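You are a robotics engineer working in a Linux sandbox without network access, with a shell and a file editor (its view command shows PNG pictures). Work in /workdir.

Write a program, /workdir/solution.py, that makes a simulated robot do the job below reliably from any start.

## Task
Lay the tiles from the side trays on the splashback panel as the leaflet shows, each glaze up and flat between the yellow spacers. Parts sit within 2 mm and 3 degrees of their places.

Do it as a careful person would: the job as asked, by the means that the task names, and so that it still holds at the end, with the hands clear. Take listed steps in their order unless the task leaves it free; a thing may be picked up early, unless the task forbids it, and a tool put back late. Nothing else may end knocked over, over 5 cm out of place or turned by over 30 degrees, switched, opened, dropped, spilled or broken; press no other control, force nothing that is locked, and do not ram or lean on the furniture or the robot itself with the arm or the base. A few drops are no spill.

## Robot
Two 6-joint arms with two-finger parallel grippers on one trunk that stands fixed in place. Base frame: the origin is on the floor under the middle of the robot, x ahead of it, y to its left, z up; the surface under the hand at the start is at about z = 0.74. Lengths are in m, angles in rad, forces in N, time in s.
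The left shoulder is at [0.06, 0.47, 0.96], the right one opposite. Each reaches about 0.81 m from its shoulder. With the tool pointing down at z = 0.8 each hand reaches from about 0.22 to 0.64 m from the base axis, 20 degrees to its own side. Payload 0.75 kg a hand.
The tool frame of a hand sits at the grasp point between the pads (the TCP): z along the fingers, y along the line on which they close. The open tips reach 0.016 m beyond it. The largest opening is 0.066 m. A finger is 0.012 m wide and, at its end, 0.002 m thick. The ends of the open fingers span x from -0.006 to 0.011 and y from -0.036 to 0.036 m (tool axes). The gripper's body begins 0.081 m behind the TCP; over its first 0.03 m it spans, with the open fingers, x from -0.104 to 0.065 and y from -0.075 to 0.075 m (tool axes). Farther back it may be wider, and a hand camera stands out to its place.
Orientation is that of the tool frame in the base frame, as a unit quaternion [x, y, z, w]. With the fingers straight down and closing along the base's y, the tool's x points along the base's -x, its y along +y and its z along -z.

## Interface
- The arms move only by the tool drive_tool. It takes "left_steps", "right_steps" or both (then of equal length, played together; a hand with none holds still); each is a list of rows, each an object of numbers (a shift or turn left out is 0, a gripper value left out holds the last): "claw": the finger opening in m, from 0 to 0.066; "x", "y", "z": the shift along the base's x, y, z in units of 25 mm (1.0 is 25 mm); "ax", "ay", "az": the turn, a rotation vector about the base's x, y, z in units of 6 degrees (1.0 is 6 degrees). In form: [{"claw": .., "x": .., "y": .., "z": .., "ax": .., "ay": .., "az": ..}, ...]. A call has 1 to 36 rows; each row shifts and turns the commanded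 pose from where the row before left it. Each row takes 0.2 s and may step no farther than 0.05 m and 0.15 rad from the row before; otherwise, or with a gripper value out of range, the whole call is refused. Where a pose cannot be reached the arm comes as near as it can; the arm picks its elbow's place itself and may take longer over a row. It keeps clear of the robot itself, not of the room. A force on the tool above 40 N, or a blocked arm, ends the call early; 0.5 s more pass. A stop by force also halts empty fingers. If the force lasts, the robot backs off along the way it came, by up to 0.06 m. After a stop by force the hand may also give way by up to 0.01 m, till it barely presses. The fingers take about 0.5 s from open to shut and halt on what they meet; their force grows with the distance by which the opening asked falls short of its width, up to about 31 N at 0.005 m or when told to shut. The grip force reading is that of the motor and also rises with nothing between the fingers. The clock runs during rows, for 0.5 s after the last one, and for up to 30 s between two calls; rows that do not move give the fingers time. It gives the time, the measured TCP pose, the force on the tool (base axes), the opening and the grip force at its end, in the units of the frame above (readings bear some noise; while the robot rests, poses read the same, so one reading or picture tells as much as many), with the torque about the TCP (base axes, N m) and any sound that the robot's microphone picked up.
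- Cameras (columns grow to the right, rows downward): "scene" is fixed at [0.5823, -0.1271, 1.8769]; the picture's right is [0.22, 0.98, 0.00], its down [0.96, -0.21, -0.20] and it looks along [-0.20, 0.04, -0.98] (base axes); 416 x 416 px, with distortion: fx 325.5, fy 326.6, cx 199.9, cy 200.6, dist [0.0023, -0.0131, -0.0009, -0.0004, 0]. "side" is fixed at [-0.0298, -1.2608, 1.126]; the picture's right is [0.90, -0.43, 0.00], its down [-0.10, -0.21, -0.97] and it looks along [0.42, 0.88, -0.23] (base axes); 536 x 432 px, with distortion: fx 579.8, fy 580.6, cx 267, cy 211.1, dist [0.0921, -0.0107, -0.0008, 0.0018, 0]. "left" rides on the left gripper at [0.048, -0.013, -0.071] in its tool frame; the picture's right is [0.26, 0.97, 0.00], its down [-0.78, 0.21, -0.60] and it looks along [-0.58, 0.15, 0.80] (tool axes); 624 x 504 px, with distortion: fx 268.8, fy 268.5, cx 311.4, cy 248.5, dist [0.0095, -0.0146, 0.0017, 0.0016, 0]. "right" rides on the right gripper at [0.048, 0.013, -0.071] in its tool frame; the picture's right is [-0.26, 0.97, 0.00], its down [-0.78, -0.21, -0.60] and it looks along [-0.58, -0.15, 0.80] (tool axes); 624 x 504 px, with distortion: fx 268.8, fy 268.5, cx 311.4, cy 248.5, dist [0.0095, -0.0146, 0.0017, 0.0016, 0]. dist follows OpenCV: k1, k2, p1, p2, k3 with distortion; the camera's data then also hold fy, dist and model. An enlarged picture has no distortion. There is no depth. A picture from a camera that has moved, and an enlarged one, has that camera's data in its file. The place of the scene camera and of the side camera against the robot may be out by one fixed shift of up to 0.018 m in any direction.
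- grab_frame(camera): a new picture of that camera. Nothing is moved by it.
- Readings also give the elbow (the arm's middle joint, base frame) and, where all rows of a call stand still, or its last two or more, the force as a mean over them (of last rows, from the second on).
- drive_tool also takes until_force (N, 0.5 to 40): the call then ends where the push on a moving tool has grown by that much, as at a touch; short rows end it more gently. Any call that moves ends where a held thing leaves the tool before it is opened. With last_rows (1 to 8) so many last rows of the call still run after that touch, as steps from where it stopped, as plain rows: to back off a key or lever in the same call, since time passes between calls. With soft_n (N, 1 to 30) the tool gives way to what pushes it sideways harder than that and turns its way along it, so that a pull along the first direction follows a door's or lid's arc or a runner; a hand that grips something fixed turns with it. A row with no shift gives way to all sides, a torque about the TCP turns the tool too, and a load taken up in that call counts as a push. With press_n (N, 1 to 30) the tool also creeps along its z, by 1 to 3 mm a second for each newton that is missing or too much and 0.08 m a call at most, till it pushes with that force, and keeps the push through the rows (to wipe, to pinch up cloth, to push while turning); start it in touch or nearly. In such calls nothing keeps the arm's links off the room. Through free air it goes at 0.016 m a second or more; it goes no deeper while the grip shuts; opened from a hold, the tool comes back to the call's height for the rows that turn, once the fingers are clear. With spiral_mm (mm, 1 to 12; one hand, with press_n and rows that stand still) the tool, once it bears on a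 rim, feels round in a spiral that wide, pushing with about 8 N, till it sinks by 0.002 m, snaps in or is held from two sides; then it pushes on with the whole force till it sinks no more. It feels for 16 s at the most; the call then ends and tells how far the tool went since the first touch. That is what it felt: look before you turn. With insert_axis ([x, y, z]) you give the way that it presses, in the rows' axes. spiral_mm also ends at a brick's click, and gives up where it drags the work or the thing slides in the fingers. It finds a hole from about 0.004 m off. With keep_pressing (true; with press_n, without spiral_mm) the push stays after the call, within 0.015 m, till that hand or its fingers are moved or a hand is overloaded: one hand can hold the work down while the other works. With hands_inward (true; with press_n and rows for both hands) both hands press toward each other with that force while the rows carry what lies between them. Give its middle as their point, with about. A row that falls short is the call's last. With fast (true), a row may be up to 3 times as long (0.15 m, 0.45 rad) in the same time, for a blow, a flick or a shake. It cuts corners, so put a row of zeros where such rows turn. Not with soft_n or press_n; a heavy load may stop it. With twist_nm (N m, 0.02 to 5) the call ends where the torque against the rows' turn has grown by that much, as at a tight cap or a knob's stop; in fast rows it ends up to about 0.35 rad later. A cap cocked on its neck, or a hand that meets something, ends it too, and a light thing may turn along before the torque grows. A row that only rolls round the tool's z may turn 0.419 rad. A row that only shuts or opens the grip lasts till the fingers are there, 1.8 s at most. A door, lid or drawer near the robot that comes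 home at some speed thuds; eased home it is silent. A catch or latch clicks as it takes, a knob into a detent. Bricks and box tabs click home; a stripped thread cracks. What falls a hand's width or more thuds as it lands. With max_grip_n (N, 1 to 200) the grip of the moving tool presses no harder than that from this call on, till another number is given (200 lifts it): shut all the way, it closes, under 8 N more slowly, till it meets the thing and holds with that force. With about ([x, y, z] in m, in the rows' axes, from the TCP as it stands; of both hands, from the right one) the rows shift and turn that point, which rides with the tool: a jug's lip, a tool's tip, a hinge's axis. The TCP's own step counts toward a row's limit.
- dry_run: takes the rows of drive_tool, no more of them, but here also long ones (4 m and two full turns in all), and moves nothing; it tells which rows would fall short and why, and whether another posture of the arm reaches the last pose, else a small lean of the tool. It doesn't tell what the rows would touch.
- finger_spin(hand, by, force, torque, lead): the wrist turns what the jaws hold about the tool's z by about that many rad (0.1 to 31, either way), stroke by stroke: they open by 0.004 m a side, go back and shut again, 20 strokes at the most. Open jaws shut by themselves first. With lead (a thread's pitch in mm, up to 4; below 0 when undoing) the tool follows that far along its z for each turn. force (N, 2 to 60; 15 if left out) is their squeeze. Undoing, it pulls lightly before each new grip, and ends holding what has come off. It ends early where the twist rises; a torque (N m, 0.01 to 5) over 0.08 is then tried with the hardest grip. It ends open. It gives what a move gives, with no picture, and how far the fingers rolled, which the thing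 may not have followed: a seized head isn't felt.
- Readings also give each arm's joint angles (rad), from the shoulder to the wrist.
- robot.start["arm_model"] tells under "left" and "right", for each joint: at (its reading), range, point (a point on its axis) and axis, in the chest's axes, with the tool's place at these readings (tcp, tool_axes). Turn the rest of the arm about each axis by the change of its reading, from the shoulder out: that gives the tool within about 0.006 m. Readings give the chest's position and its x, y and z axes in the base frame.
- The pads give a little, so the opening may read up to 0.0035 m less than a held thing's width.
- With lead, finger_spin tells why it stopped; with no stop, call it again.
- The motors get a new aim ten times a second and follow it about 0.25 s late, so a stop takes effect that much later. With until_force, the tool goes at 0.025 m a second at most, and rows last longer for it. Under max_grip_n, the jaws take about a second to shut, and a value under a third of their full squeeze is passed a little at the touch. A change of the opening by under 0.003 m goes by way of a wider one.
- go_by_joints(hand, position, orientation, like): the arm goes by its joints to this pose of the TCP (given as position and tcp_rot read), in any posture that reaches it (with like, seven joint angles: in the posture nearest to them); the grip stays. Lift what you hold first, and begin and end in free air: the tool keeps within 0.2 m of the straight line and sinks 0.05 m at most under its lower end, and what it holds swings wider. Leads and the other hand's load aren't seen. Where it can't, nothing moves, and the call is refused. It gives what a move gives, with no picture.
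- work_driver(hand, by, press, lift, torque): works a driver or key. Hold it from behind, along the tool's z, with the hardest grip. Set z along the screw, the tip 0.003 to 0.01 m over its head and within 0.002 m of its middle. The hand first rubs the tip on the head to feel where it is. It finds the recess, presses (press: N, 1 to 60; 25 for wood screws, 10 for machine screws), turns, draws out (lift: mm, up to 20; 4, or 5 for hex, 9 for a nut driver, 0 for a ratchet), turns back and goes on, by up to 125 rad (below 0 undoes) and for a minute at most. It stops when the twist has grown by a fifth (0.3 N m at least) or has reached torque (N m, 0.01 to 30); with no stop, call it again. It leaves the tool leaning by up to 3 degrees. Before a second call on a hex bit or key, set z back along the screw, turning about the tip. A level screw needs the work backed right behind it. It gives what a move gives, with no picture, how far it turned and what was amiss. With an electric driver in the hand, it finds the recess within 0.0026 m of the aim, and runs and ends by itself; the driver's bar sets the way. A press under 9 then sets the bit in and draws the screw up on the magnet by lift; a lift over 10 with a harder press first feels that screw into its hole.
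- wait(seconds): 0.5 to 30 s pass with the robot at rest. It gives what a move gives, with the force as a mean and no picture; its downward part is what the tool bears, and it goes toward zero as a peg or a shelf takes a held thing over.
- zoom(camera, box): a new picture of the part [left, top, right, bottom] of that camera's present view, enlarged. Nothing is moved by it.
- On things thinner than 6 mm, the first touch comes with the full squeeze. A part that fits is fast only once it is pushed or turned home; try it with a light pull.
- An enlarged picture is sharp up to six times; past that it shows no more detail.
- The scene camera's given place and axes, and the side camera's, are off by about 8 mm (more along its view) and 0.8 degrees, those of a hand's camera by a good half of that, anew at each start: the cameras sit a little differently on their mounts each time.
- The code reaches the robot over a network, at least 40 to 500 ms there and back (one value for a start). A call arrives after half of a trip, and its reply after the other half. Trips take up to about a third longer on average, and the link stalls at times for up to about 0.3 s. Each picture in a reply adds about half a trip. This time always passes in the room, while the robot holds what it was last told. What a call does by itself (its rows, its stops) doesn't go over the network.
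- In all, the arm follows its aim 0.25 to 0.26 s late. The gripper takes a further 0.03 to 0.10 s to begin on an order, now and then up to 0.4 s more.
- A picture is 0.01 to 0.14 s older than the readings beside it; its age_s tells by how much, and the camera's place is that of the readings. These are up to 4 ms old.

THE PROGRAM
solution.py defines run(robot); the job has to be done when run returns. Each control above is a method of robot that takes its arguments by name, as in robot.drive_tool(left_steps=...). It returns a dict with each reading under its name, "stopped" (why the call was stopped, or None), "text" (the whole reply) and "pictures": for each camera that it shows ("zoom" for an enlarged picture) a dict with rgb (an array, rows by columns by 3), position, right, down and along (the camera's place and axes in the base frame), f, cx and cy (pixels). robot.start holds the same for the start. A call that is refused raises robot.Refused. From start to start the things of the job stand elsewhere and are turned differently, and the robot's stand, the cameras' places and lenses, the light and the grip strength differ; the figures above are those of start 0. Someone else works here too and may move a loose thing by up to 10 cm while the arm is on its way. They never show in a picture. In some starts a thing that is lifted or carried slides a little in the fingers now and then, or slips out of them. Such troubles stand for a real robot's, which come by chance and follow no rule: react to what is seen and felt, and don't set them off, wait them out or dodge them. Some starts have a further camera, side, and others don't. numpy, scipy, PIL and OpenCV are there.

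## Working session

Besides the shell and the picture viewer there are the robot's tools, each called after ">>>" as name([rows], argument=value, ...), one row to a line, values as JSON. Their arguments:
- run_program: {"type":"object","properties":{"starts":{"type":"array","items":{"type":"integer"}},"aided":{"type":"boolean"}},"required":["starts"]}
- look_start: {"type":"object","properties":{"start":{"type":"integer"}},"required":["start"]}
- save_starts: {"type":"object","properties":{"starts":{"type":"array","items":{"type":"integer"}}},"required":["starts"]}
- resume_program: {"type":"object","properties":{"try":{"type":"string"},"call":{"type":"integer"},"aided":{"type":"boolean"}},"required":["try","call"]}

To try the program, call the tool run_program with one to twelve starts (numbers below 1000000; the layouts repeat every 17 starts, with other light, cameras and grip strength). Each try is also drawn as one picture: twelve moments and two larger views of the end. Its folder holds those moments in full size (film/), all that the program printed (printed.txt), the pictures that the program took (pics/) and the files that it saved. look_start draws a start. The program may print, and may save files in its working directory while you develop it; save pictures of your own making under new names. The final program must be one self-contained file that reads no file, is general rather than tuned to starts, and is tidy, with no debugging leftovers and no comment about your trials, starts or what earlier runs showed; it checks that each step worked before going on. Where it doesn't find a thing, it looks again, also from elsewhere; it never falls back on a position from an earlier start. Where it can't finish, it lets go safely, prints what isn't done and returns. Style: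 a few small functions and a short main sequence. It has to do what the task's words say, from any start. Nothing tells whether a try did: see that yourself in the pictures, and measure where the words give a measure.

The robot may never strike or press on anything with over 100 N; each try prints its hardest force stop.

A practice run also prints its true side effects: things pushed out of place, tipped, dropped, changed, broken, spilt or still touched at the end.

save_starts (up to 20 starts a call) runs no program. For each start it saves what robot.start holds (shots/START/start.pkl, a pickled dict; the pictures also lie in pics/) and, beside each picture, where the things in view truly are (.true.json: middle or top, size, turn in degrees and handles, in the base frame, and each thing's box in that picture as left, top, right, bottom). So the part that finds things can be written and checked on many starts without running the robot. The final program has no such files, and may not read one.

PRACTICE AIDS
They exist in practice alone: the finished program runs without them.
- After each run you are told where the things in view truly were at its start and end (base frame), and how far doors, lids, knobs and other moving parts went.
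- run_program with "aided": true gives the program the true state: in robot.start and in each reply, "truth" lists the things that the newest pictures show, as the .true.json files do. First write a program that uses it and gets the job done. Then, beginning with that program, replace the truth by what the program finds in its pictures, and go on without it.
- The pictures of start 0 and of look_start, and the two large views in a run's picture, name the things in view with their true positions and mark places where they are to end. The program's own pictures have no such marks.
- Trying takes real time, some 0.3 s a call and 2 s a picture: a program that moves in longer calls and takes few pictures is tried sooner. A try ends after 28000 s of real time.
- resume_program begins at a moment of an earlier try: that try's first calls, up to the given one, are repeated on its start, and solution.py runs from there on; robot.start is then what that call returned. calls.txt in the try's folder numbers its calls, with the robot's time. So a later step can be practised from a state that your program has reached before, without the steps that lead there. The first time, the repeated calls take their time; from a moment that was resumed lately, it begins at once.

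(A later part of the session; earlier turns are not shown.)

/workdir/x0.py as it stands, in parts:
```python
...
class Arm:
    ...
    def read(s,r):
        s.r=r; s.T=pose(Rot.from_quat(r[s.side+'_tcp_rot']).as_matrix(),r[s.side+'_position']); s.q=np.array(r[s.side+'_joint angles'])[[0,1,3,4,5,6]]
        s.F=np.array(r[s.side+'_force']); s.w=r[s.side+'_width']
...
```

View /workdir/v/a.png

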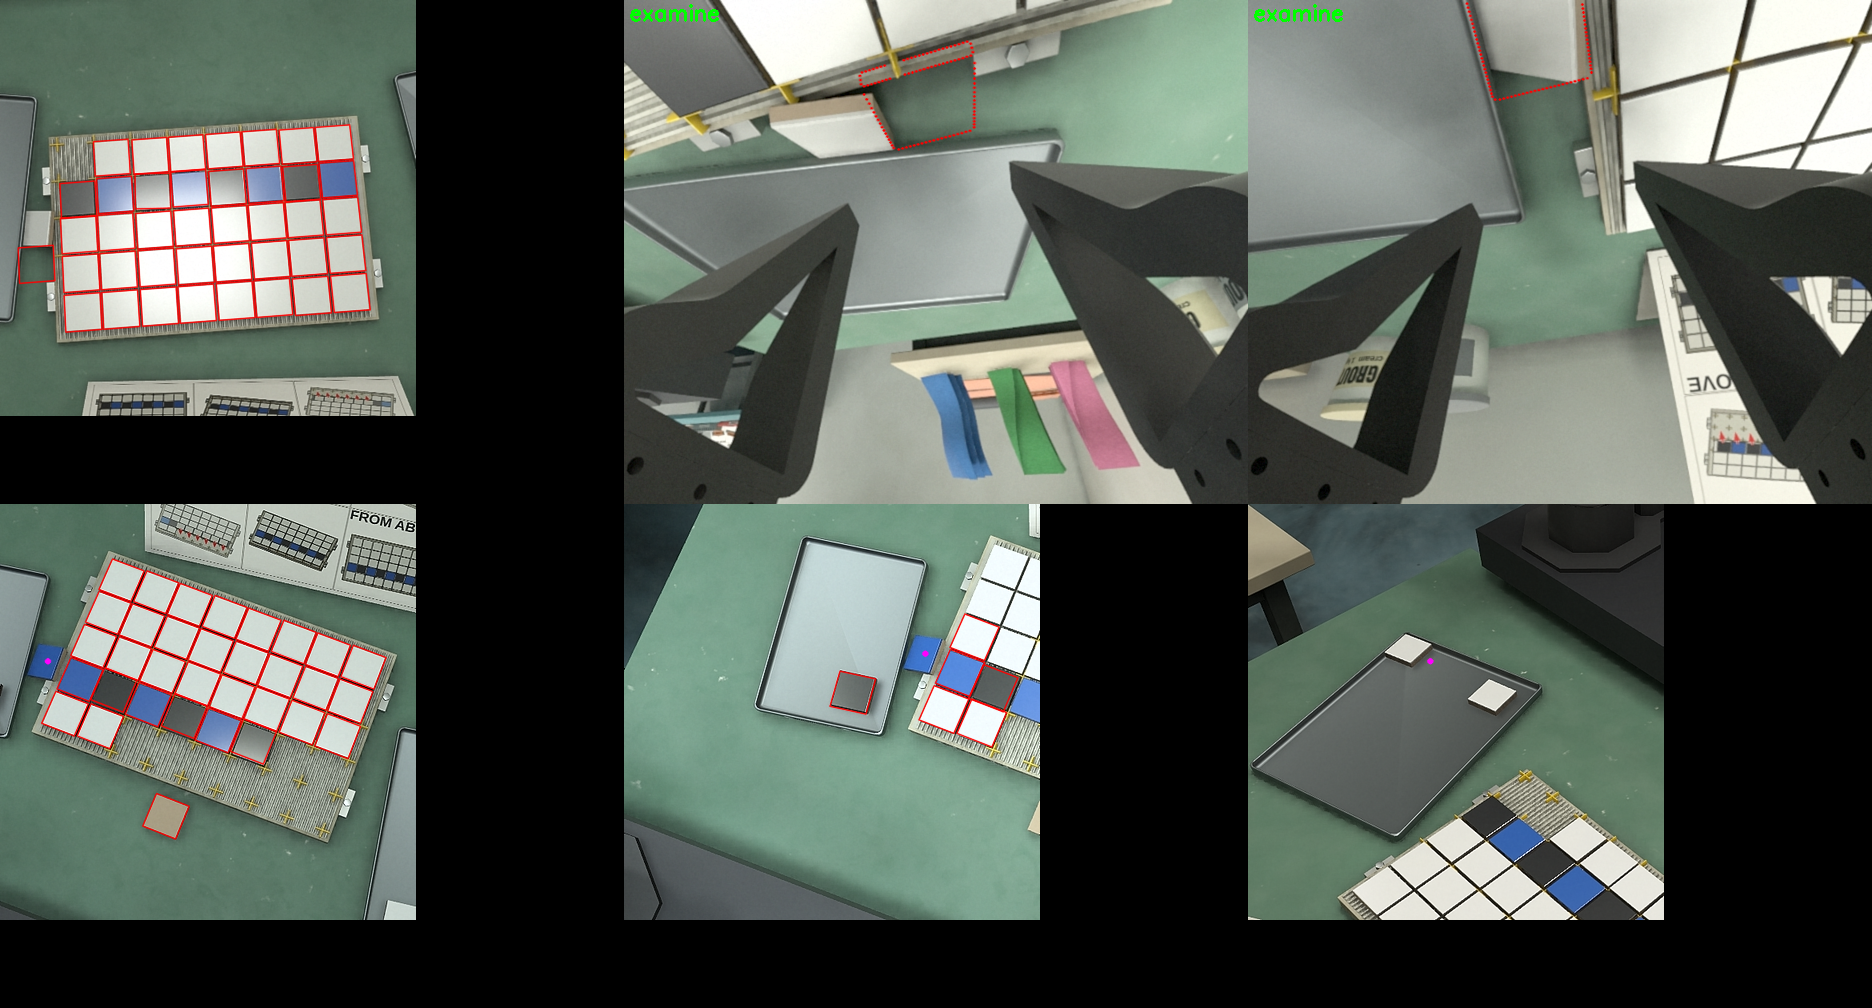

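```bash
cd /workdir && cat > t50.py <<'E'
import re,glob,numpy as np
np.set_printoptions(precision=2,suppress=True,linewidth=200)
rows=[]
for f in sorted(glob.glob('runs/02[789]_*/notes.txt')+glob.glob('runs/03[2-5]_*/notes.txt')):
    want=None; L=open(f).read().split('\n')
    for i,l in enumerate(L):
        if l.startswith('MOVE'): want=l.split(')')[1].split()[0]; lean=int(re.search(r'lean (\d+)',l)[1]); arm=l.split(')')[1].split()[1]
        m=re.match(r' pick (\S+) \[.*?\] (\w+) \[(.*?)\] \[(.*?)\] \[(.*?)\]',l)
        if m and L[i+1].startswith('  held'):
            rim,body,top=(np.array(m[k].split(),float) for k in (3,4,5))
            rows.append((f[5:17],want,m[2],lean,rim,body,top,float(m[1])))
print(len(rows))
for c in ('white','blue','black','bare'):
    R=[r for r in rows if r[2]==c]
    F=np.array([[(r[4][2]/r[4][0])/(r[5][2]/r[5][0]), r[4][1]/r[5][1], (r[6][2]/r[6][0])/(r[5][2]/r[5][0]), r[6][2]/r[6][0]] for r in R])
    print(c,len(R)); print(np.percentile(F,[0,1,5,50,95,99,100],axis=0).T)
    if c=='black':
        for r,f in zip(R,F):
            if f[0]<1.17 or f[2]<1.17: print('   ',r[0],r[1],r[3],r[4],r[5],r[6],f,r[7])
E
python3 t50.py
```

```text
1763
white 1049
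[[0.98 1.26 1.27 1.32 1.39 1.43 1.58]
 [1.14 1.37 1.41 1.49 1.62 1.73 3.14]
 [0.93 1.17 1.22 1.32 1.43 1.52 1.73]
 [0.87 0.88 0.89 0.97 1.14 1.27 1.28]]
blue 330
[[ 2.    2.37  2.82  3.66  4.76  5.82 10.15]
 [ 0.49  0.54  0.62  0.71  0.85  1.01  1.28]
 [ 1.64  1.9   2.41  2.85  3.4   4.15  5.13]
 [ 0.98  1.24  1.74  2.1   2.61  3.09  3.65]]
black 349
[[0.98 1.01 1.27 1.43 1.57 1.71 1.8 ]
 [0.12 0.25 0.39 0.53 0.79 1.02 1.08]
 [0.71 0.9  1.24 1.34 1.44 1.54 1.65]
 [0.85 0.87 0.89 1.   1.11 1.33 1.53]]
    032_start80/ None 30 [19. 18. 14.] [19. 18. 13.] [104. 113. 107.] [1.08 1.   1.5  1.03] 0.97
    035_start102 black 30 [16. 23. 18.] [56. 59. 57.] [65. 70. 68.] [1.11 0.39 1.03 1.05] 0.99
    035_start102 bare 48 [24. 33. 26.] [26. 34. 28.] [169. 180. 168.] [1.01 0.97 0.92 0.99] 1.0
    035_start102 black 18 [45. 52. 45.] [47. 55. 48.] [114. 120. 109.] [0.98 0.95 0.94 0.96] 1.0
    035_start104 black 18 [ 79.  93. 118.] [ 84.  97. 122.] [167. 175. 172.] [1.03 0.96 0.71 1.03] 1.0
    035_start96/ white 8 [34. 42. 45.] [32. 40. 42.] [181. 203. 206.] [1.01 1.05 0.87 1.14] 1.0
    035_start96/ bare 18 [64. 70. 62.] [59. 65. 58.] [122. 120. 106.] [0.99 1.08 0.88 0.87] 0.97
    035_start98/ blue 26 [124. 131. 152.] [133. 142. 157.] [127. 144. 188.] [1.04 0.92 1.25 1.48] 1.0
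    035_start98/ blue 18 [123. 127. 120.] [118. 122. 114.] [144. 138. 123.] [1.01 1.04 0.88 0.85] 0.97
bare 35
[[0.95 0.95 0.97 1.   1.04 1.05 1.05]
 [0.93 0.93 0.94 1.   1.06 1.09 1.1 ]
 [0.9  0.9  0.92 1.01 1.05 1.1  1.12]
 [0.66 0.66 0.68 0.75 0.8  0.8  0.8 ]]
```

```bash
cd /workdir; ls; wc -l src/*; cat src/a_base.py src/b_view.py
```

```text
__pycache__
a.py
col.pkl
col2.pkl
ctx.sh
dbg.py
dev.py
e1.py
e2.py
e3.py
e3lib.py
e4.py
e5.py
e6.py
e7.py
ed.py
ends.py
final.sh
fing.py
geo.py
held.pkl
ix.py
m.py
mk.sh
mont.py
mounts.pkl
old_tiles.py
pics
res.sh
runs
sab.py
sab2.py
sab3.py
sab4.py
sab5.py
sab6.py
scan.py
sh2.py
shots
show.py
solution.py
solution_029dev.py
src
src_013
src_015
src_017
src_020
src_022
src_022b
src_027
src_032
src_035
start0
t1.py
t10.py
t11.py
t12.py
t13.py
t14.py
t15.py
t16.py
t17.py
t18.py
t19.py
t2.py
t20.py
t21.py
t22.py
t22b.py
t22c.py
t23.py
t23b.py
t24.py
t25.py
t26.py
t27.py
t28.py
t29.py
t3.py
t30.py
t31.py
t32.py
t33.py
t34.py
t35.py
t36.py
t37.py
t38.py
t39.py
t4.py
t40.py
t41.py
t42.py
t43.py
t44.py
t45.py
t46.py
t47.py
t48.py
t49.py
t5.py
t50.py
t6.py
t7.py
t8.py
t9.py
t9b.py
t_fing.py
t_fit.py
t_geo.py
t_geo2.py
t_panel.py
t_pitch.py
t_prof.py
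t_tiles.py
t_z.py
tr.py
v
x0.py
x1.py
   65 src/a_base.py
  123 src/b_view.py
  144 src/c_panel.py
  180 src/d_tiles.py
  275 src/e_arm.py
  201 src/f_site.py
  131 src/g_plan.py
  430 src/h_job.py
 1549 total
"""Lays the tiles of the two side trays on the splashback panel, row by row as the leaflet shows."""
import contextlib
import itertools

import cv2
import numpy as np
from scipy.spatial.transform import Rotation

MM = 0.001
DEG = np.pi / 180
TABLE_Z, TRAY_Z, BED_Z = 0.740, 0.744, 0.761
HALF, THICK, BEVEL, GLAZE = 24 * MM, 10 * MM, 1 * MM, 3 * MM
PITCH = 51.5 * MM
# A spacer's bar: half length, half width, half width of its ridge, height of shoulder and ridge.
BAR = np.array([10, 1.22, 0.35, 2.8, 5.0]) * MM
TIP_Z = 16 * MM
SPACERS = np.array([[i * PITCH, j * PITCH, 0] for i in range(4) for j in range(7)])


# ---------------------------------------------------------------- poses

def rot(v):
    return cv2.Rodrigues(np.asarray(v, float))[0]


def rvec(R):
    return Rotation.from_matrix(R).as_rotvec()


def pose(p=(0, 0, 0), R=np.eye(3)):
    T = np.eye(4)
    T[:3, :3], T[:3, 3] = R, p
    return T


def flat(x, y, z, yaw=0.0):
    return pose((x, y, z), rot([0, 0, yaw]))


def inv(T):
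    return pose(-T[:3, :3].T @ T[:3, 3], T[:3, :3].T)


def apply(T, X):
    return np.asarray(X) @ T[:3, :3].T + T[:3, 3]


def twist(T):
    return np.r_[T[:3, 3], rvec(T[:3, :3])]


def untwist(v):
    return pose(v[:3], rot(v[3:]))


def raised(T, dz):
    return pose((0, 0, dz)) @ T


def yaw_of(T):
    return np.arctan2(T[1, 0] - T[0, 1], T[0, 0] + T[1, 1])


def norm(v):
    return np.linalg.norm(v, axis=-1)


# ---------------------------------------------------------------- pictures

def gain_of(robot, camera):
    """The factor that brings the pictures of a dark camera up to the usual brightness."""
    return max(1.0, 150 / float(np.percentile(robot.start["pictures"][camera]["rgb"].mean(2), 90) + 1))


class View:
    """A picture with its lens; T is the camera's place as given with it."""

    def __init__(self, pic, gain=1.0):
        self.rgb = pic["rgb"].astype(np.float32) * gain
        self.size = np.array(self.rgb.shape[1::-1])
        self.f = np.array([pic["f"], pic.get("fy", pic["f"])])
        self.c = np.array([pic["cx"], pic["cy"]])
        self.dist = pic.get("dist")
        u, _, vt = np.linalg.svd(np.c_[pic["right"], pic["down"], pic["along"]])
        self.T = pose(pic["position"], u @ vt)
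        self.yellow = (self.rgb[..., 0] + self.rgb[..., 1]) / 2 - self.rgb[..., 2]
        self.tones = np.dstack([self.rgb.mean(2), 2.5 * (self.rgb[..., 0] - self.rgb[..., 2])])
        self.hidden = np.zeros(self.rgb.shape[:2], np.float32)
        self.spacer_mask = cv2.dilate(self.yellow_mask().astype(np.float32), np.ones((7, 7)))

    def px(self, T, X):
        """Pixels of the points X of a thing whose pose in the camera's frame is T."""
        C = apply(T, X)
        p = C[..., :2] / np.maximum(C[..., 2:], 2 * MM)
        if self.dist is not None:
            k1, k2, p1, p2, k3 = self.dist
            x, y = np.clip(p[..., 0], -2, 2), np.clip(p[..., 1], -2, 2)
            r = np.minimum(x * x + y * y, 2.5)
            p = p * (1 + r * (k1 + r * (k2 + r * k3)))[..., None] + np.stack(
                [2 * p1 * x * y + p2 * (r + 2 * x * x), p1 * (r + 2 * y * y) + 2 * p2 * x * y], -1)
        return p * self.f + self.c

    def on_plane(self, T, uv, z):
        """Where the rays of these pixels meet the level z of a thing at T."""
        C = inv(T)
        ray = np.c_[(uv - self.c) / self.f, np.ones(len(uv))] @ C[:3, :3].T
        return C[:3, 3] + ray * ((z - C[2, 3]) / np.minimum(ray[:, 2], -0.02))[:, None]

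    def sees(self, uv, margin=3):
        inside = ((uv > margin) & (uv < self.size - 1 - margin)).all(-1)
        return inside & (sample(self.hidden, uv) < 0.01)

    def yellow_mask(self):
        grey = np.percentile(self.yellow, 30)
        red, green = self.rgb[..., 0], self.rgb[..., 1]
        return (self.yellow - grey > 25 + 0.22 * green) & (red > 0.85 * green) & (red < 1.5 * green)


def sample(img, uv):
    """The picture's values at pixels uv of any shape."""
    pts = np.clip(uv, -1e4, 1e4).reshape(-1, 2).astype(np.float32)
    count = len(pts)
    pts = np.pad(pts, ((0, 1024 - count % 1024), (0, 0))).reshape(-1, 1024, 2)
    out = cv2.remap(img, pts, None, cv2.INTER_LINEAR, borderMode=cv2.BORDER_REPLICATE)
    return out.reshape((-1,) + img.shape[2:])[:count].reshape(uv.shape[:-1] + img.shape[2:])


def depth_inside(poly, uv):
    """How far the pixels lie inside a convex polygon (below 0 outside)."""
    d = np.roll(poly, -1, 0) - poly
    n = np.c_[-d[:, 1], d[:, 0]] / np.maximum(norm(d), 1e-9)[:, None]
    return ((uv[:, None] - poly) * n).sum(-1).min(1)


def hull_of(uv):
    return cv2.convexHull(uv.astype(np.float32), returnPoints=False)[:, 0]


def edge_points(view, T, segments, spacing):
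    """Points along 3D segments, their segment numbers, and the picture's normals there."""
    segments = np.asarray(segments).reshape(-1, 2, 3)
    ends = view.px(T, segments)
    d = ends[:, 1] - ends[:, 0]
    count = np.minimum(norm(d) // spacing, 60).astype(int)
    k = np.repeat(np.arange(len(segments)), count)
    t = (np.arange(len(k)) - np.repeat(np.cumsum(count) - count, count) + 0.7) / (count[k] + 0.4)
    X = segments[k, 0] + t[:, None] * (segments[k, 1] - segments[k, 0])
    return X, k, np.c_[d[k, 1], -d[k, 0]] / np.maximum(norm(d[k]), 1e-9)[:, None]


def slopes(img, uv, n, reach, along=1.5):
    """Offsets along the normals, and the picture's slope at each of them."""
    s = np.arange(-reach - 1.5, reach + 1.6, 0.5)
    pts = uv[:, None] + s[:, None] * n[:, None]
    side = along * np.c_[-n[:, 1], n[:, 0]][:, None]
    profile = (sample(img, pts) + sample(img, pts + side) + sample(img, pts - side)) / 3
    return s[2:-2], profile[:, 4:] - profile[:, :-4]


def peaks(s, strength):
    """Offset and height of the best peak in each row, with a preference for the nearer."""
    mid = strength[:, 1:-1]
    top = (mid >= strength[:, :-2]) & (mid > strength[:, 2:])
    i = (mid * top * (1 - 0.5 * (s[1:-1] / s[-1]) ** 2)).argmax(1)
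    row = np.arange(len(i))
    a, b, c = (strength[row, i + k] for k in range(3))
    shift = 0.25 * (a - c) / np.minimum(a - 2 * b + c, -1e-6)
    return s[i + 1] + np.clip(shift, -0.25, 0.25), b * top[row, i]


def jacobian(view, T, X, n):
    """How the points X move along the picture's normals n as their thing shifts and turns."""
    uv = view.px(T, X)
    return np.stack([((view.px(T @ untwist(e), X) - uv) * n).sum(1) / 1e-5 for e in np.eye(6) * 1e-5], 1)


def align(view, T, X, n, goal, weight, scale, prior, sigma):
    """Shifts the pose till the points X fall on their goals, measured along n; returns pose and misses."""
    for _ in range(5):
        miss, J = ((goal - view.px(T, X)) * n).sum(1), jacobian(view, T, X, n)
        w = weight / (1 + (miss / scale) ** 2) ** 2 / (2 * np.maximum(scale, 1.0)) ** 2
        H = (J.T * w) @ J + np.diag(1 / sigma ** 2)
        T = T @ untwist(np.linalg.solve(H, J.T @ (w * miss) + twist(inv(T) @ prior) / sigma ** 2))
    return T, ((goal - view.px(T, X)) * n).sum(1)


def spread(shift, turn):
    return np.r_[np.ones(3) * shift * MM, np.ones(3) * turn * DEG]
```

```bash
cd /workdir; cat src/c_panel.py src/d_tiles.py
```

```text
# ---------------------------------------------------------------- the panel

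def cell_pose(cell):
    """A laid tile's place in the panel's frame; rows count from the near edge, columns from the right."""
    return pose(((cell[0] + 0.5) * PITCH, (cell[1] + 0.5) * PITCH, 0))


def spacer_bars():
    length, width, ridge, shoulder, height = BAR
    bar = np.array([[a * length, b * w, z] for w, z in ((width, 0), (width, shoulder), (ridge, height))
                    for a in (-1, 1) for b in (-1, 1)])
    return bar, bar[:, [1, 0, 2]]


def behind_tiles(T, X, tiles, margin=0.8 * MM):
    """Which of the points X a tile hides from the camera; T and the tiles' poses share a frame."""
    hidden = np.zeros(len(X), bool)
    low, high = np.array([-HALF, -HALF, 0]) - margin, np.array([HALF, HALF, THICK]) + margin
    for tile in tiles:
        P, eye = apply(inv(tile), X), inv(T @ tile)[:3, 3]
        d = eye - P
        d[abs(d) < 1e-9] = 1e-9
        a, b = (low - P) / d, (high - P) / d
        enter, leave = np.minimum(a, b).max(1), np.maximum(a, b).min(1)
        hidden |= (leave > np.maximum(enter, 0)) & (enter < 1)
    return hidden


def spacer_outline(view, T, tiles, origin):
    """Visible points on the spacers' outlines, with normals and spacer numbers."""
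    parts = [(np.zeros((0, 3)), np.zeros((0, 2)), np.zeros(0, int))]
    centres = view.px(T, SPACERS - origin)
    near = (apply(T, SPACERS - origin)[:, 2] > 0.025) & (abs(centres - view.size / 2) < view.size / 2 + 30).all(1)
    for number in np.flatnonzero(near):
        bars = [bar + SPACERS[number] - origin for bar in spacer_bars()]
        uvs = [view.px(T, bar) for bar in bars]
        hulls = [hull_of(uv) for uv in uvs]
        for a, b in ((0, 1), (1, 0)):
            pairs = [(i, j) for i, j in zip(hulls[a], np.roll(hulls[a], -1)) if max(i, j) > 3]
            X, _, n = edge_points(view, T, bars[a][np.array(pairs)], 3.0)
            keep = depth_inside(uvs[b][hulls[b]], view.px(T, X)) < -2.5
            parts.append((X[keep], n[keep], np.full(keep.sum(), number)))
    X, n, number = (np.concatenate(part) for part in zip(*parts))
    keep = view.sees(view.px(T, X)) & ~behind_tiles(T, X, [pose(-origin) @ tile for tile in tiles])
    return X[keep], n[keep], number[keep]


def spacer_marks(view, T, tiles, origin, reach):
    """Points on the spacers' outlines with their normals, the edges found for them, weights and spacer numbers."""
    X, n, number = spacer_outline(view, T, tiles, origin)
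    uv = view.px(T, X)
    s, slope = slopes(view.yellow, uv, n, reach, 1.0)
    offset, height = peaks(s, -slope)
    return X, n, uv + offset[:, None] * n, np.clip((height - 12) / 25, 0, 1), number


def joint_marks(view, T, laid, tiles, origin, reach):
    """The same for the edges of the nearest laid tiles, which weigh less for the play that tiles have."""
    marks = []
    for tile in sorted(laid, key=lambda tile: norm(tile[:3, 3] - origin - [0.02, 0, 0]))[:8]:
        others = [inv(tile) @ other for other in tiles if 0 < norm(other[:3, 3] - tile[:3, 3]) < 0.15]
        edges = tile_edges(view, T @ pose(-origin) @ tile, others, reach)
        if edges is not None:
            X, n, (offset, strength) = apply(tile, edges[0]) - origin, edges[1], peaks(*edges[2:])
            marks.append((X, n, view.px(T, X) + offset[:, None] * n, strength ** 2 / 4, np.full(len(X), -1)))
    return marks


def fit_panel(view, T, laid, others, origin):
    """Refines the panel's pose in the camera's frame; returns it and the share of edges that were found."""
    T = prior = T @ pose(origin)
    tiles = list(laid) + list(others)
    for reach in (18, 9, 4, 2.5, 2):
        marks = [spacer_marks(view, T, tiles, origin, reach)]
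        if reach < 9 or len(marks[0][0]) < 20:
            marks += joint_marks(view, T, laid, tiles, origin, min(reach + 3, 9))
        X, n, goal, weight, number = (np.concatenate(part) for part in zip(*marks))
        scale = np.where(number < 0, 2.5, max(reach / 2.5, 0.7))
        T, miss = align(view, T, X, n, goal, weight, scale, prior, spread(10, 1.2))
    spacers = ((abs(miss) < 1.2) & (weight > 0.2))[number >= 0]
    joints = ((abs(miss) < 3) & (weight > 0.02))[number < 0]
    shares = [found.mean() for found, least in ((spacers, 20), (joints, 60)) if len(found) > least]
    view.shares = np.array(shares + [(number >= 0).sum()])  #DBG
    return T @ pose(-origin), np.mean(shares or 0)


def yellow_blobs(view, T):
    """Middles of the spacer-sized yellow patches, in the frame of a level thing at T."""
    mask = cv2.morphologyEx(view.yellow_mask().astype(np.uint8), cv2.MORPH_CLOSE, np.ones((3, 3)))
    _, _, stats, middles = cv2.connectedComponentsWithStats(mask)
    X = view.on_plane(T, middles[1:], 3 * MM)
    extent = stats[1:, 2:4].max(1) * apply(T, X)[:, 2] / view.f[0]
    keep = (extent > 2.5 * MM) & (extent < 40 * MM) & (stats[1:, 4] >= 4)
    return X[keep], middles[1:][keep]


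def find_panel(view):
    """The panel's pose in the base frame, from the spacers in a picture of the scene camera; or None."""
    blobs = yellow_blobs(view, inv(view.T) @ pose((0, 0, BED_Z)))[0] @ [1, 1j, 0]
    steps = (blobs[:, None] - blobs).ravel()
    steps = steps[abs(abs(steps) - PITCH) < 5 * MM]
    if len(steps) < 20:
        return None
    grid = SPACERS @ [1, 1j, 0]
    turned = grid * np.exp(1j * np.angle((steps ** 4).sum()) / 4)
    origins = (blobs[:, None] - turned).ravel()
    gaps = abs(origins[:, None, None] + turned[:, None] - blobs)
    best = gaps[np.minimum(gaps.min(2), 12 * MM).sum(1).argmin()]
    found = best.min(1) < 8 * MM
    rows, columns = found.reshape(4, 7).sum(1), found.reshape(4, 7).sum(0)
    if found.sum() < 16 or min(rows[0], rows[-1]) < 2 or min(columns[0], columns[-1]) < 1:
        return None
    a, b = grid[found], blobs[best.argmin(1)[found]]
    yaw = np.angle(((b - b.mean()) * np.conj(a - a.mean())).sum())
    origin = b.mean() - a.mean() * np.exp(1j * yaw)
    return flat(origin.real, origin.imag, BED_Z, yaw)


def pair_spacers(view, T, uv, tops):
    """Refines the pose by pairing each yellow patch with the nearest spacer."""
    prior = T
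    for gate in np.array([22, 16, 10, 7]) * MM:
        gaps = norm(view.on_plane(T, uv, 3 * MM)[:, None] - tops)
        keep = gaps.min(1) < gate
        X, n = np.repeat(tops[gaps.argmin(1)[keep]], 2, 0), np.tile(np.eye(2), (keep.sum(), 1))
        scale = 0.4 * gate * view.f[0] / norm(T[:3, 3])
        T, _ = align(view, T, X, n, np.repeat(uv[keep], 2, 0), 40.0, scale, prior, spread(10, 3))
    return T


def match_spacers(view, T, tiles, origin, limit):
    """Coarse pose of the panel, up to limit from T: the one that leaves fewest spacers and yellow patches unpaired."""
    uv, tops, tries = yellow_blobs(view, T)[1], SPACERS + [0, 0, 3 * MM], [(np.inf, T)]
    steps = np.arange(-(limit // 0.015), limit // 0.015 + 1) * 0.015
    for x, y in itertools.product(steps, repeat=2) if len(uv) else ():
        P = pair_spacers(view, T @ pose(origin + [x, y, 0]), uv, tops - origin) @ pose(-origin)
        gaps = np.minimum(norm(view.on_plane(P, uv, 3 * MM)[:, None] - tops), 10 * MM)
        shown = view.sees(view.px(P, tops), 8) & ~behind_tiles(P, tops + [0, 0, 2 * MM], tiles, 0)
        moved = norm(apply(P, origin) - apply(T, origin))
        if moved < 1.3 * limit:
            tries.append((gaps.min(1).sum() + (gaps.min(0) - 4 * MM)[shown].clip(0).sum() + 0.1 * moved, P))
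    return min(tries, key=lambda t: t[0])[1]


# ---------------------------------------------------------------- tiles

def ring(half, z):
    return np.array([[1, 1, 0], [-1, 1, 0], [-1, -1, 0], [1, -1, 0]]) * half + [0, 0, z]


BODY = np.r_[ring(HALF, 0), ring(HALF, THICK - BEVEL), ring(HALF - BEVEL, THICK)]
OVER = pose((0, 0, THICK), rot([np.pi, 0, 0]))
TOP_EDGE, FOOT_EDGE, GLAZE_EDGE = range(3)


def tile_outline(view, T, others=()):
    """Visible points on a tile's outline and on the lower border of its glaze, with normals, kinds and edge numbers."""
    hull = hull_of(view.px(T, BODY))
    pairs, glaze, eye = np.c_[hull, np.roll(hull, -1)], ring(HALF, THICK - GLAZE), inv(T)[:3, 3]
    borders = np.stack([np.roll(glaze, -1, 0), glaze], 1)
    side_pixels = (borders.mean(1)[:, :2] @ eye[:2] / HALF - HALF) * THICK * view.f[0] / (eye @ eye)
    borders = borders[side_pixels > 2.5]
    foot = (pairs.min(1) < 4) & (len(borders) > 0)
    outline = np.where(foot[:, None, None], np.minimum(BODY, [1, 1, THICK - GLAZE])[pairs], BODY[pairs])
    kinds = np.r_[np.where(foot & (eye[2] > 0), FOOT_EDGE, TOP_EDGE), np.full(len(borders), GLAZE_EDGE)]
    X, k, n = edge_points(view, T, np.r_[outline, borders], 4.0)
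    kind, uv = kinds[k], view.px(T, X)
    away = np.where((kind == GLAZE_EDGE)[:, None], view.px(T, X - [0, 0, MM]) - uv, n)
    n = n * np.sign((away * n).sum(1))[:, None]
    keep = view.sees(uv) & ~behind_tiles(T, X, others, -0.3 * MM)
    keep &= (kind == TOP_EDGE) | (sample(view.spacer_mask, uv) == 0)
    return X[keep], n[keep], kind[keep], k[keep]


def tile_edges(view, T, others, reach):
    """Outline points, normals, offsets along them and how much each offset looks like that edge (0 to 1)."""
    X, n, kind, edge = tile_outline(view, T, others)
    if len(X) < 25:
        return None
    s, slope = slopes(view.tones, view.px(T, X), n, reach)
    order = np.arange(len(X))
    near = (edge[:, None] == edge) & (abs(order[:, None] - order) <= 3)
    slope = np.tensordot(near / near.sum(1, keepdims=True), slope, 1)
    strength = np.maximum(np.choose(kind[:, None], [norm(slope), -slope[..., 1], slope[..., 1]]), 0)
    return X, n, s, strength ** 1.5 / (strength ** 1.5 + 14 ** 1.5)


def search_tile(view, T, others, sigma, reach):
    """The pose near T on which most edges agree, out of many that are drawn through a few of them and then improved."""
    edges = tile_edges(view, T, others, reach)
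    if edges is None:
        return T
    X, n, s, strength = edges
    J, dice, points = jacobian(view, T, X, n) * sigma, np.random.default_rng(0), np.arange(len(X))
    strength = strength * ((strength >= np.roll(strength, 1, 1)) & (strength > np.roll(strength, -1, 1)))
    odds, moves = np.cumsum(strength ** 3 + 1e-9, 1), [np.zeros((1, 6))]
    for count in (2, 3, 4, 5, 6, 8):
        rows = dice.integers(len(X), size=(400, count))
        offsets = s[(odds[rows] < dice.random(rows.shape + (1,)) * odds[rows, -1:]).sum(2)]
        Jt = J[rows].transpose(0, 2, 1)
        moves.append(np.linalg.solve(Jt @ J[rows] + np.eye(6), Jt @ offsets[..., None])[..., 0])
    moves = np.concatenate(moves)
    for width, keep in ((8, 500), (6, 200), (4, 60), (3, 20), (2, 1)):
        steps = np.arange(-width, width + 1)
        windows = np.lib.stride_tricks.sliding_window_view(np.pad(strength, ((0, 0), (width, width))), len(steps), 1)
        windows = windows * (1 - 0.7 * (steps / width) ** 2)
        columns = np.clip(np.rint((moves @ J.T - s[0]) * 2).astype(int), 0, len(s) - 1)
        weights = windows.max(2)[points, columns]
        best = np.argsort(0.012 * (moves ** 2).sum(1) - weights.mean(1))[:keep]
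        offsets = (s + steps[windows.argmax(2)] / 2)[points, columns[best]]
        Jt = J.T * weights[best, None] ** 2 / width
        moves = np.linalg.solve(Jt @ J + np.eye(6), Jt @ offsets[..., None])[..., 0]
    return T @ untwist(moves[0] * sigma)


def fit_tile(view, T, others=(), sigma=spread(3, 2), reach=28, face_down=False):
    """Refines a tile's pose in the camera's frame; returns it and the share of its edges that were found."""
    if face_down:
        T, share = fit_tile(view, T @ OVER, [OVER @ other for other in others], sigma, reach)
        return T @ OVER, share
    prior, T = T, search_tile(view, T, others, sigma, reach)
    for reach in (4, 2.5, 2):
        edges = tile_edges(view, T, others, reach)
        if edges is None:
            return prior, 0.0
        X, n, s, strength = edges
        offset, weight = peaks(s, strength)
        goal = view.px(T, X) + offset[:, None] * n
        T, miss = align(view, T, X, n, goal, weight ** 2, reach / 2.5, prior, sigma)
    return T, ((abs(miss) < 1.2) & (weight > 0.25)).mean()


def border_shows(view, T):
    """Whether the border of the glaze is where the pose has it; unlike the outline, it shows on any background."""
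    edges, border = tile_edges(view, T, (), 2), tile_outline(view, T)[2] == GLAZE_EDGE
    if edges is None or not border.any():
        return False
    offset, weight = peaks(*edges[2:])
    return ((abs(offset) < 1.2) & (weight > 0.25))[border].mean() > 0.7


def square_scores(image, known, step):
    """For a picture from above: how well each pixel fits as the middle of a tile's top, and at which turn."""
    size, half = len(image), HALF / step
    smooth = cv2.GaussianBlur(image, (0, 0), 0.8)
    gx, gy = cv2.Sobel(smooth, -1, 1, 0), cv2.Sobel(smooth, -1, 0, 1)
    level = 12 + 0.25 * cv2.blur(smooth.max(2), (5, 5))
    length, middle = int(1.7 * half) | 1, ((size - 1) / 2,) * 2
    best, turns = np.zeros((2, size, size), np.float32)
    for degrees in range(0, 90, 3):
        c, s = np.cos(degrees * DEG), np.sin(degrees * DEG)
        across = [np.abs(g).max(2) / 4 for g in (float(c) * gx + float(s) * gy, float(c) * gy - float(s) * gx)]
        turn = cv2.getRotationMatrix2D(middle, degrees, 1)
        seen = cv2.warpAffine(known, turn, (size, size))
        sides, insides = [], []
        for axis, box in enumerate([(1, length), (length, 1)]):
            edge = np.maximum(across[axis] - 2 * across[1 - axis], 0)
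            edge = cv2.warpAffine(edge / (edge + 0.4 * level), turn, (size, size)) * seen
            line = (cv2.blur(edge, box) + 0.02) / (cv2.blur(seen, box) + 0.1)
            sides += [np.roll(line, sign * round(half), 1 - axis) for sign in (-1, 1)]
            insides.append(cv2.blur(edge, (length - 4, length - 4)))
        score = np.prod(sides, 0) ** 0.25 - 1.5 * np.maximum(*insides)
        score = cv2.warpAffine(score, turn, (size, size), flags=cv2.WARP_INVERSE_MAP | cv2.INTER_LINEAR)
        turns[score > best] = degrees * DEG
        best = np.maximum(best, score)
    return best, turns


def find_squares(view, T, radius, least=0.3, step=MM):
    """Poses of the level tiles that lie within the radius of a place T, in that place's frame, the clearest first."""
    count = round((radius + 1.5 * HALF) / step)
    y, x = np.mgrid[-count:count + 1, -count:count + 1] * step
    X = np.stack([x, y, np.full_like(x, THICK)], -1)
    uv = view.px(T, X)
    known = cv2.erode((view.sees(uv) & (apply(T, X)[..., 2] > 0.02)).astype(np.float32), np.ones((3, 3)))
    score, turns = square_scores(sample(view.rgb, uv), known, step)
    score[np.hypot(x, y) > radius] = 0
    found = []
    while score.max() > least:
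        at = np.unravel_index(score.argmax(), score.shape)
        found.append((flat(x[at], y[at], 0, turns[at]), score[at]))
        score[np.hypot(x - x[at], y - y[at]) < 1.6 * HALF] = 0
    return found


def hunt_tile(view, guess, others, tilts, face_down):
    """The tile near a level guess that fits best, trying these tilts; returns its pose and the share of edges found."""
    def merit(fit):
        return fit[1] - 0.05 * norm(fit[0][:3, 3] - guess[:3, 3]) / 0.02

    slants = {(0, 0)} | {(tilt * x, tilt * y) for tilt in tilts for x, y in ((1, 0), (-1, 0), (0, 1), (0, -1))}
    tries = []
    for slant, z in itertools.product(np.array(sorted(slants)), (-5, 5, 15) if tilts else (-7, 0, 7)):
        plane = guess @ pose((0, 0, z * MM + HALF * np.sin(norm(slant))), rot([*slant, 0]))
        tries += [(score, plane @ flat(*T[:3, 3], (yaw_of(T) + np.pi / 4) % (np.pi / 2) - np.pi / 4))
                  for T, score in find_squares(view, plane, 0.03, 0.15, 1.5 * MM)[:1]]
    starts = [guess] + [T for _, T in sorted(tries, key=lambda t: -t[0])[:9]]
    sigma, fitted = spread(4, 5 if tilts else 3), []
    for keep in (4, 2, 0):
        refined = [fit_tile(view, T, [inv(T) @ other for other in others], sigma, 18, face_down) for T in starts]
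        fitted += refined
        starts = [T for T, _ in sorted(refined, key=merit)[::-1][:keep] if tilts and max(fitted, key=merit)[1] < 0.9]
    return max(fitted, key=merit)


def bare_mask(views, white, X):
    """Which of these points show in the colour of a tile's unglazed body."""
    bare = np.zeros(X.shape[:2], np.uint8)
    for view in views:
        uv = view.px(inv(view.T), X)
        rgb = sample(cv2.GaussianBlur(view.rgb, (0, 0), 0.7), uv)
        red, green, blue = np.moveaxis(rgb / white, -1, 0)
        bare |= view.sees(uv) & (green < 0.94 * red) & (0.62 * red < blue) & (blue < green) & (rgb.min(2) < 225)
    return bare


def glaze_of(view, T):
    """The median colour of what shows of a tile's top."""
    grid = np.linspace(-0.8, 0.8, 9) * HALF
    uv = view.px(T, [[x, y, THICK] for x in grid for y in grid])
    seen = view.sees(uv)
    return np.median(sample(view.rgb, uv[seen] if seen.any() else uv), 0) + 1
```

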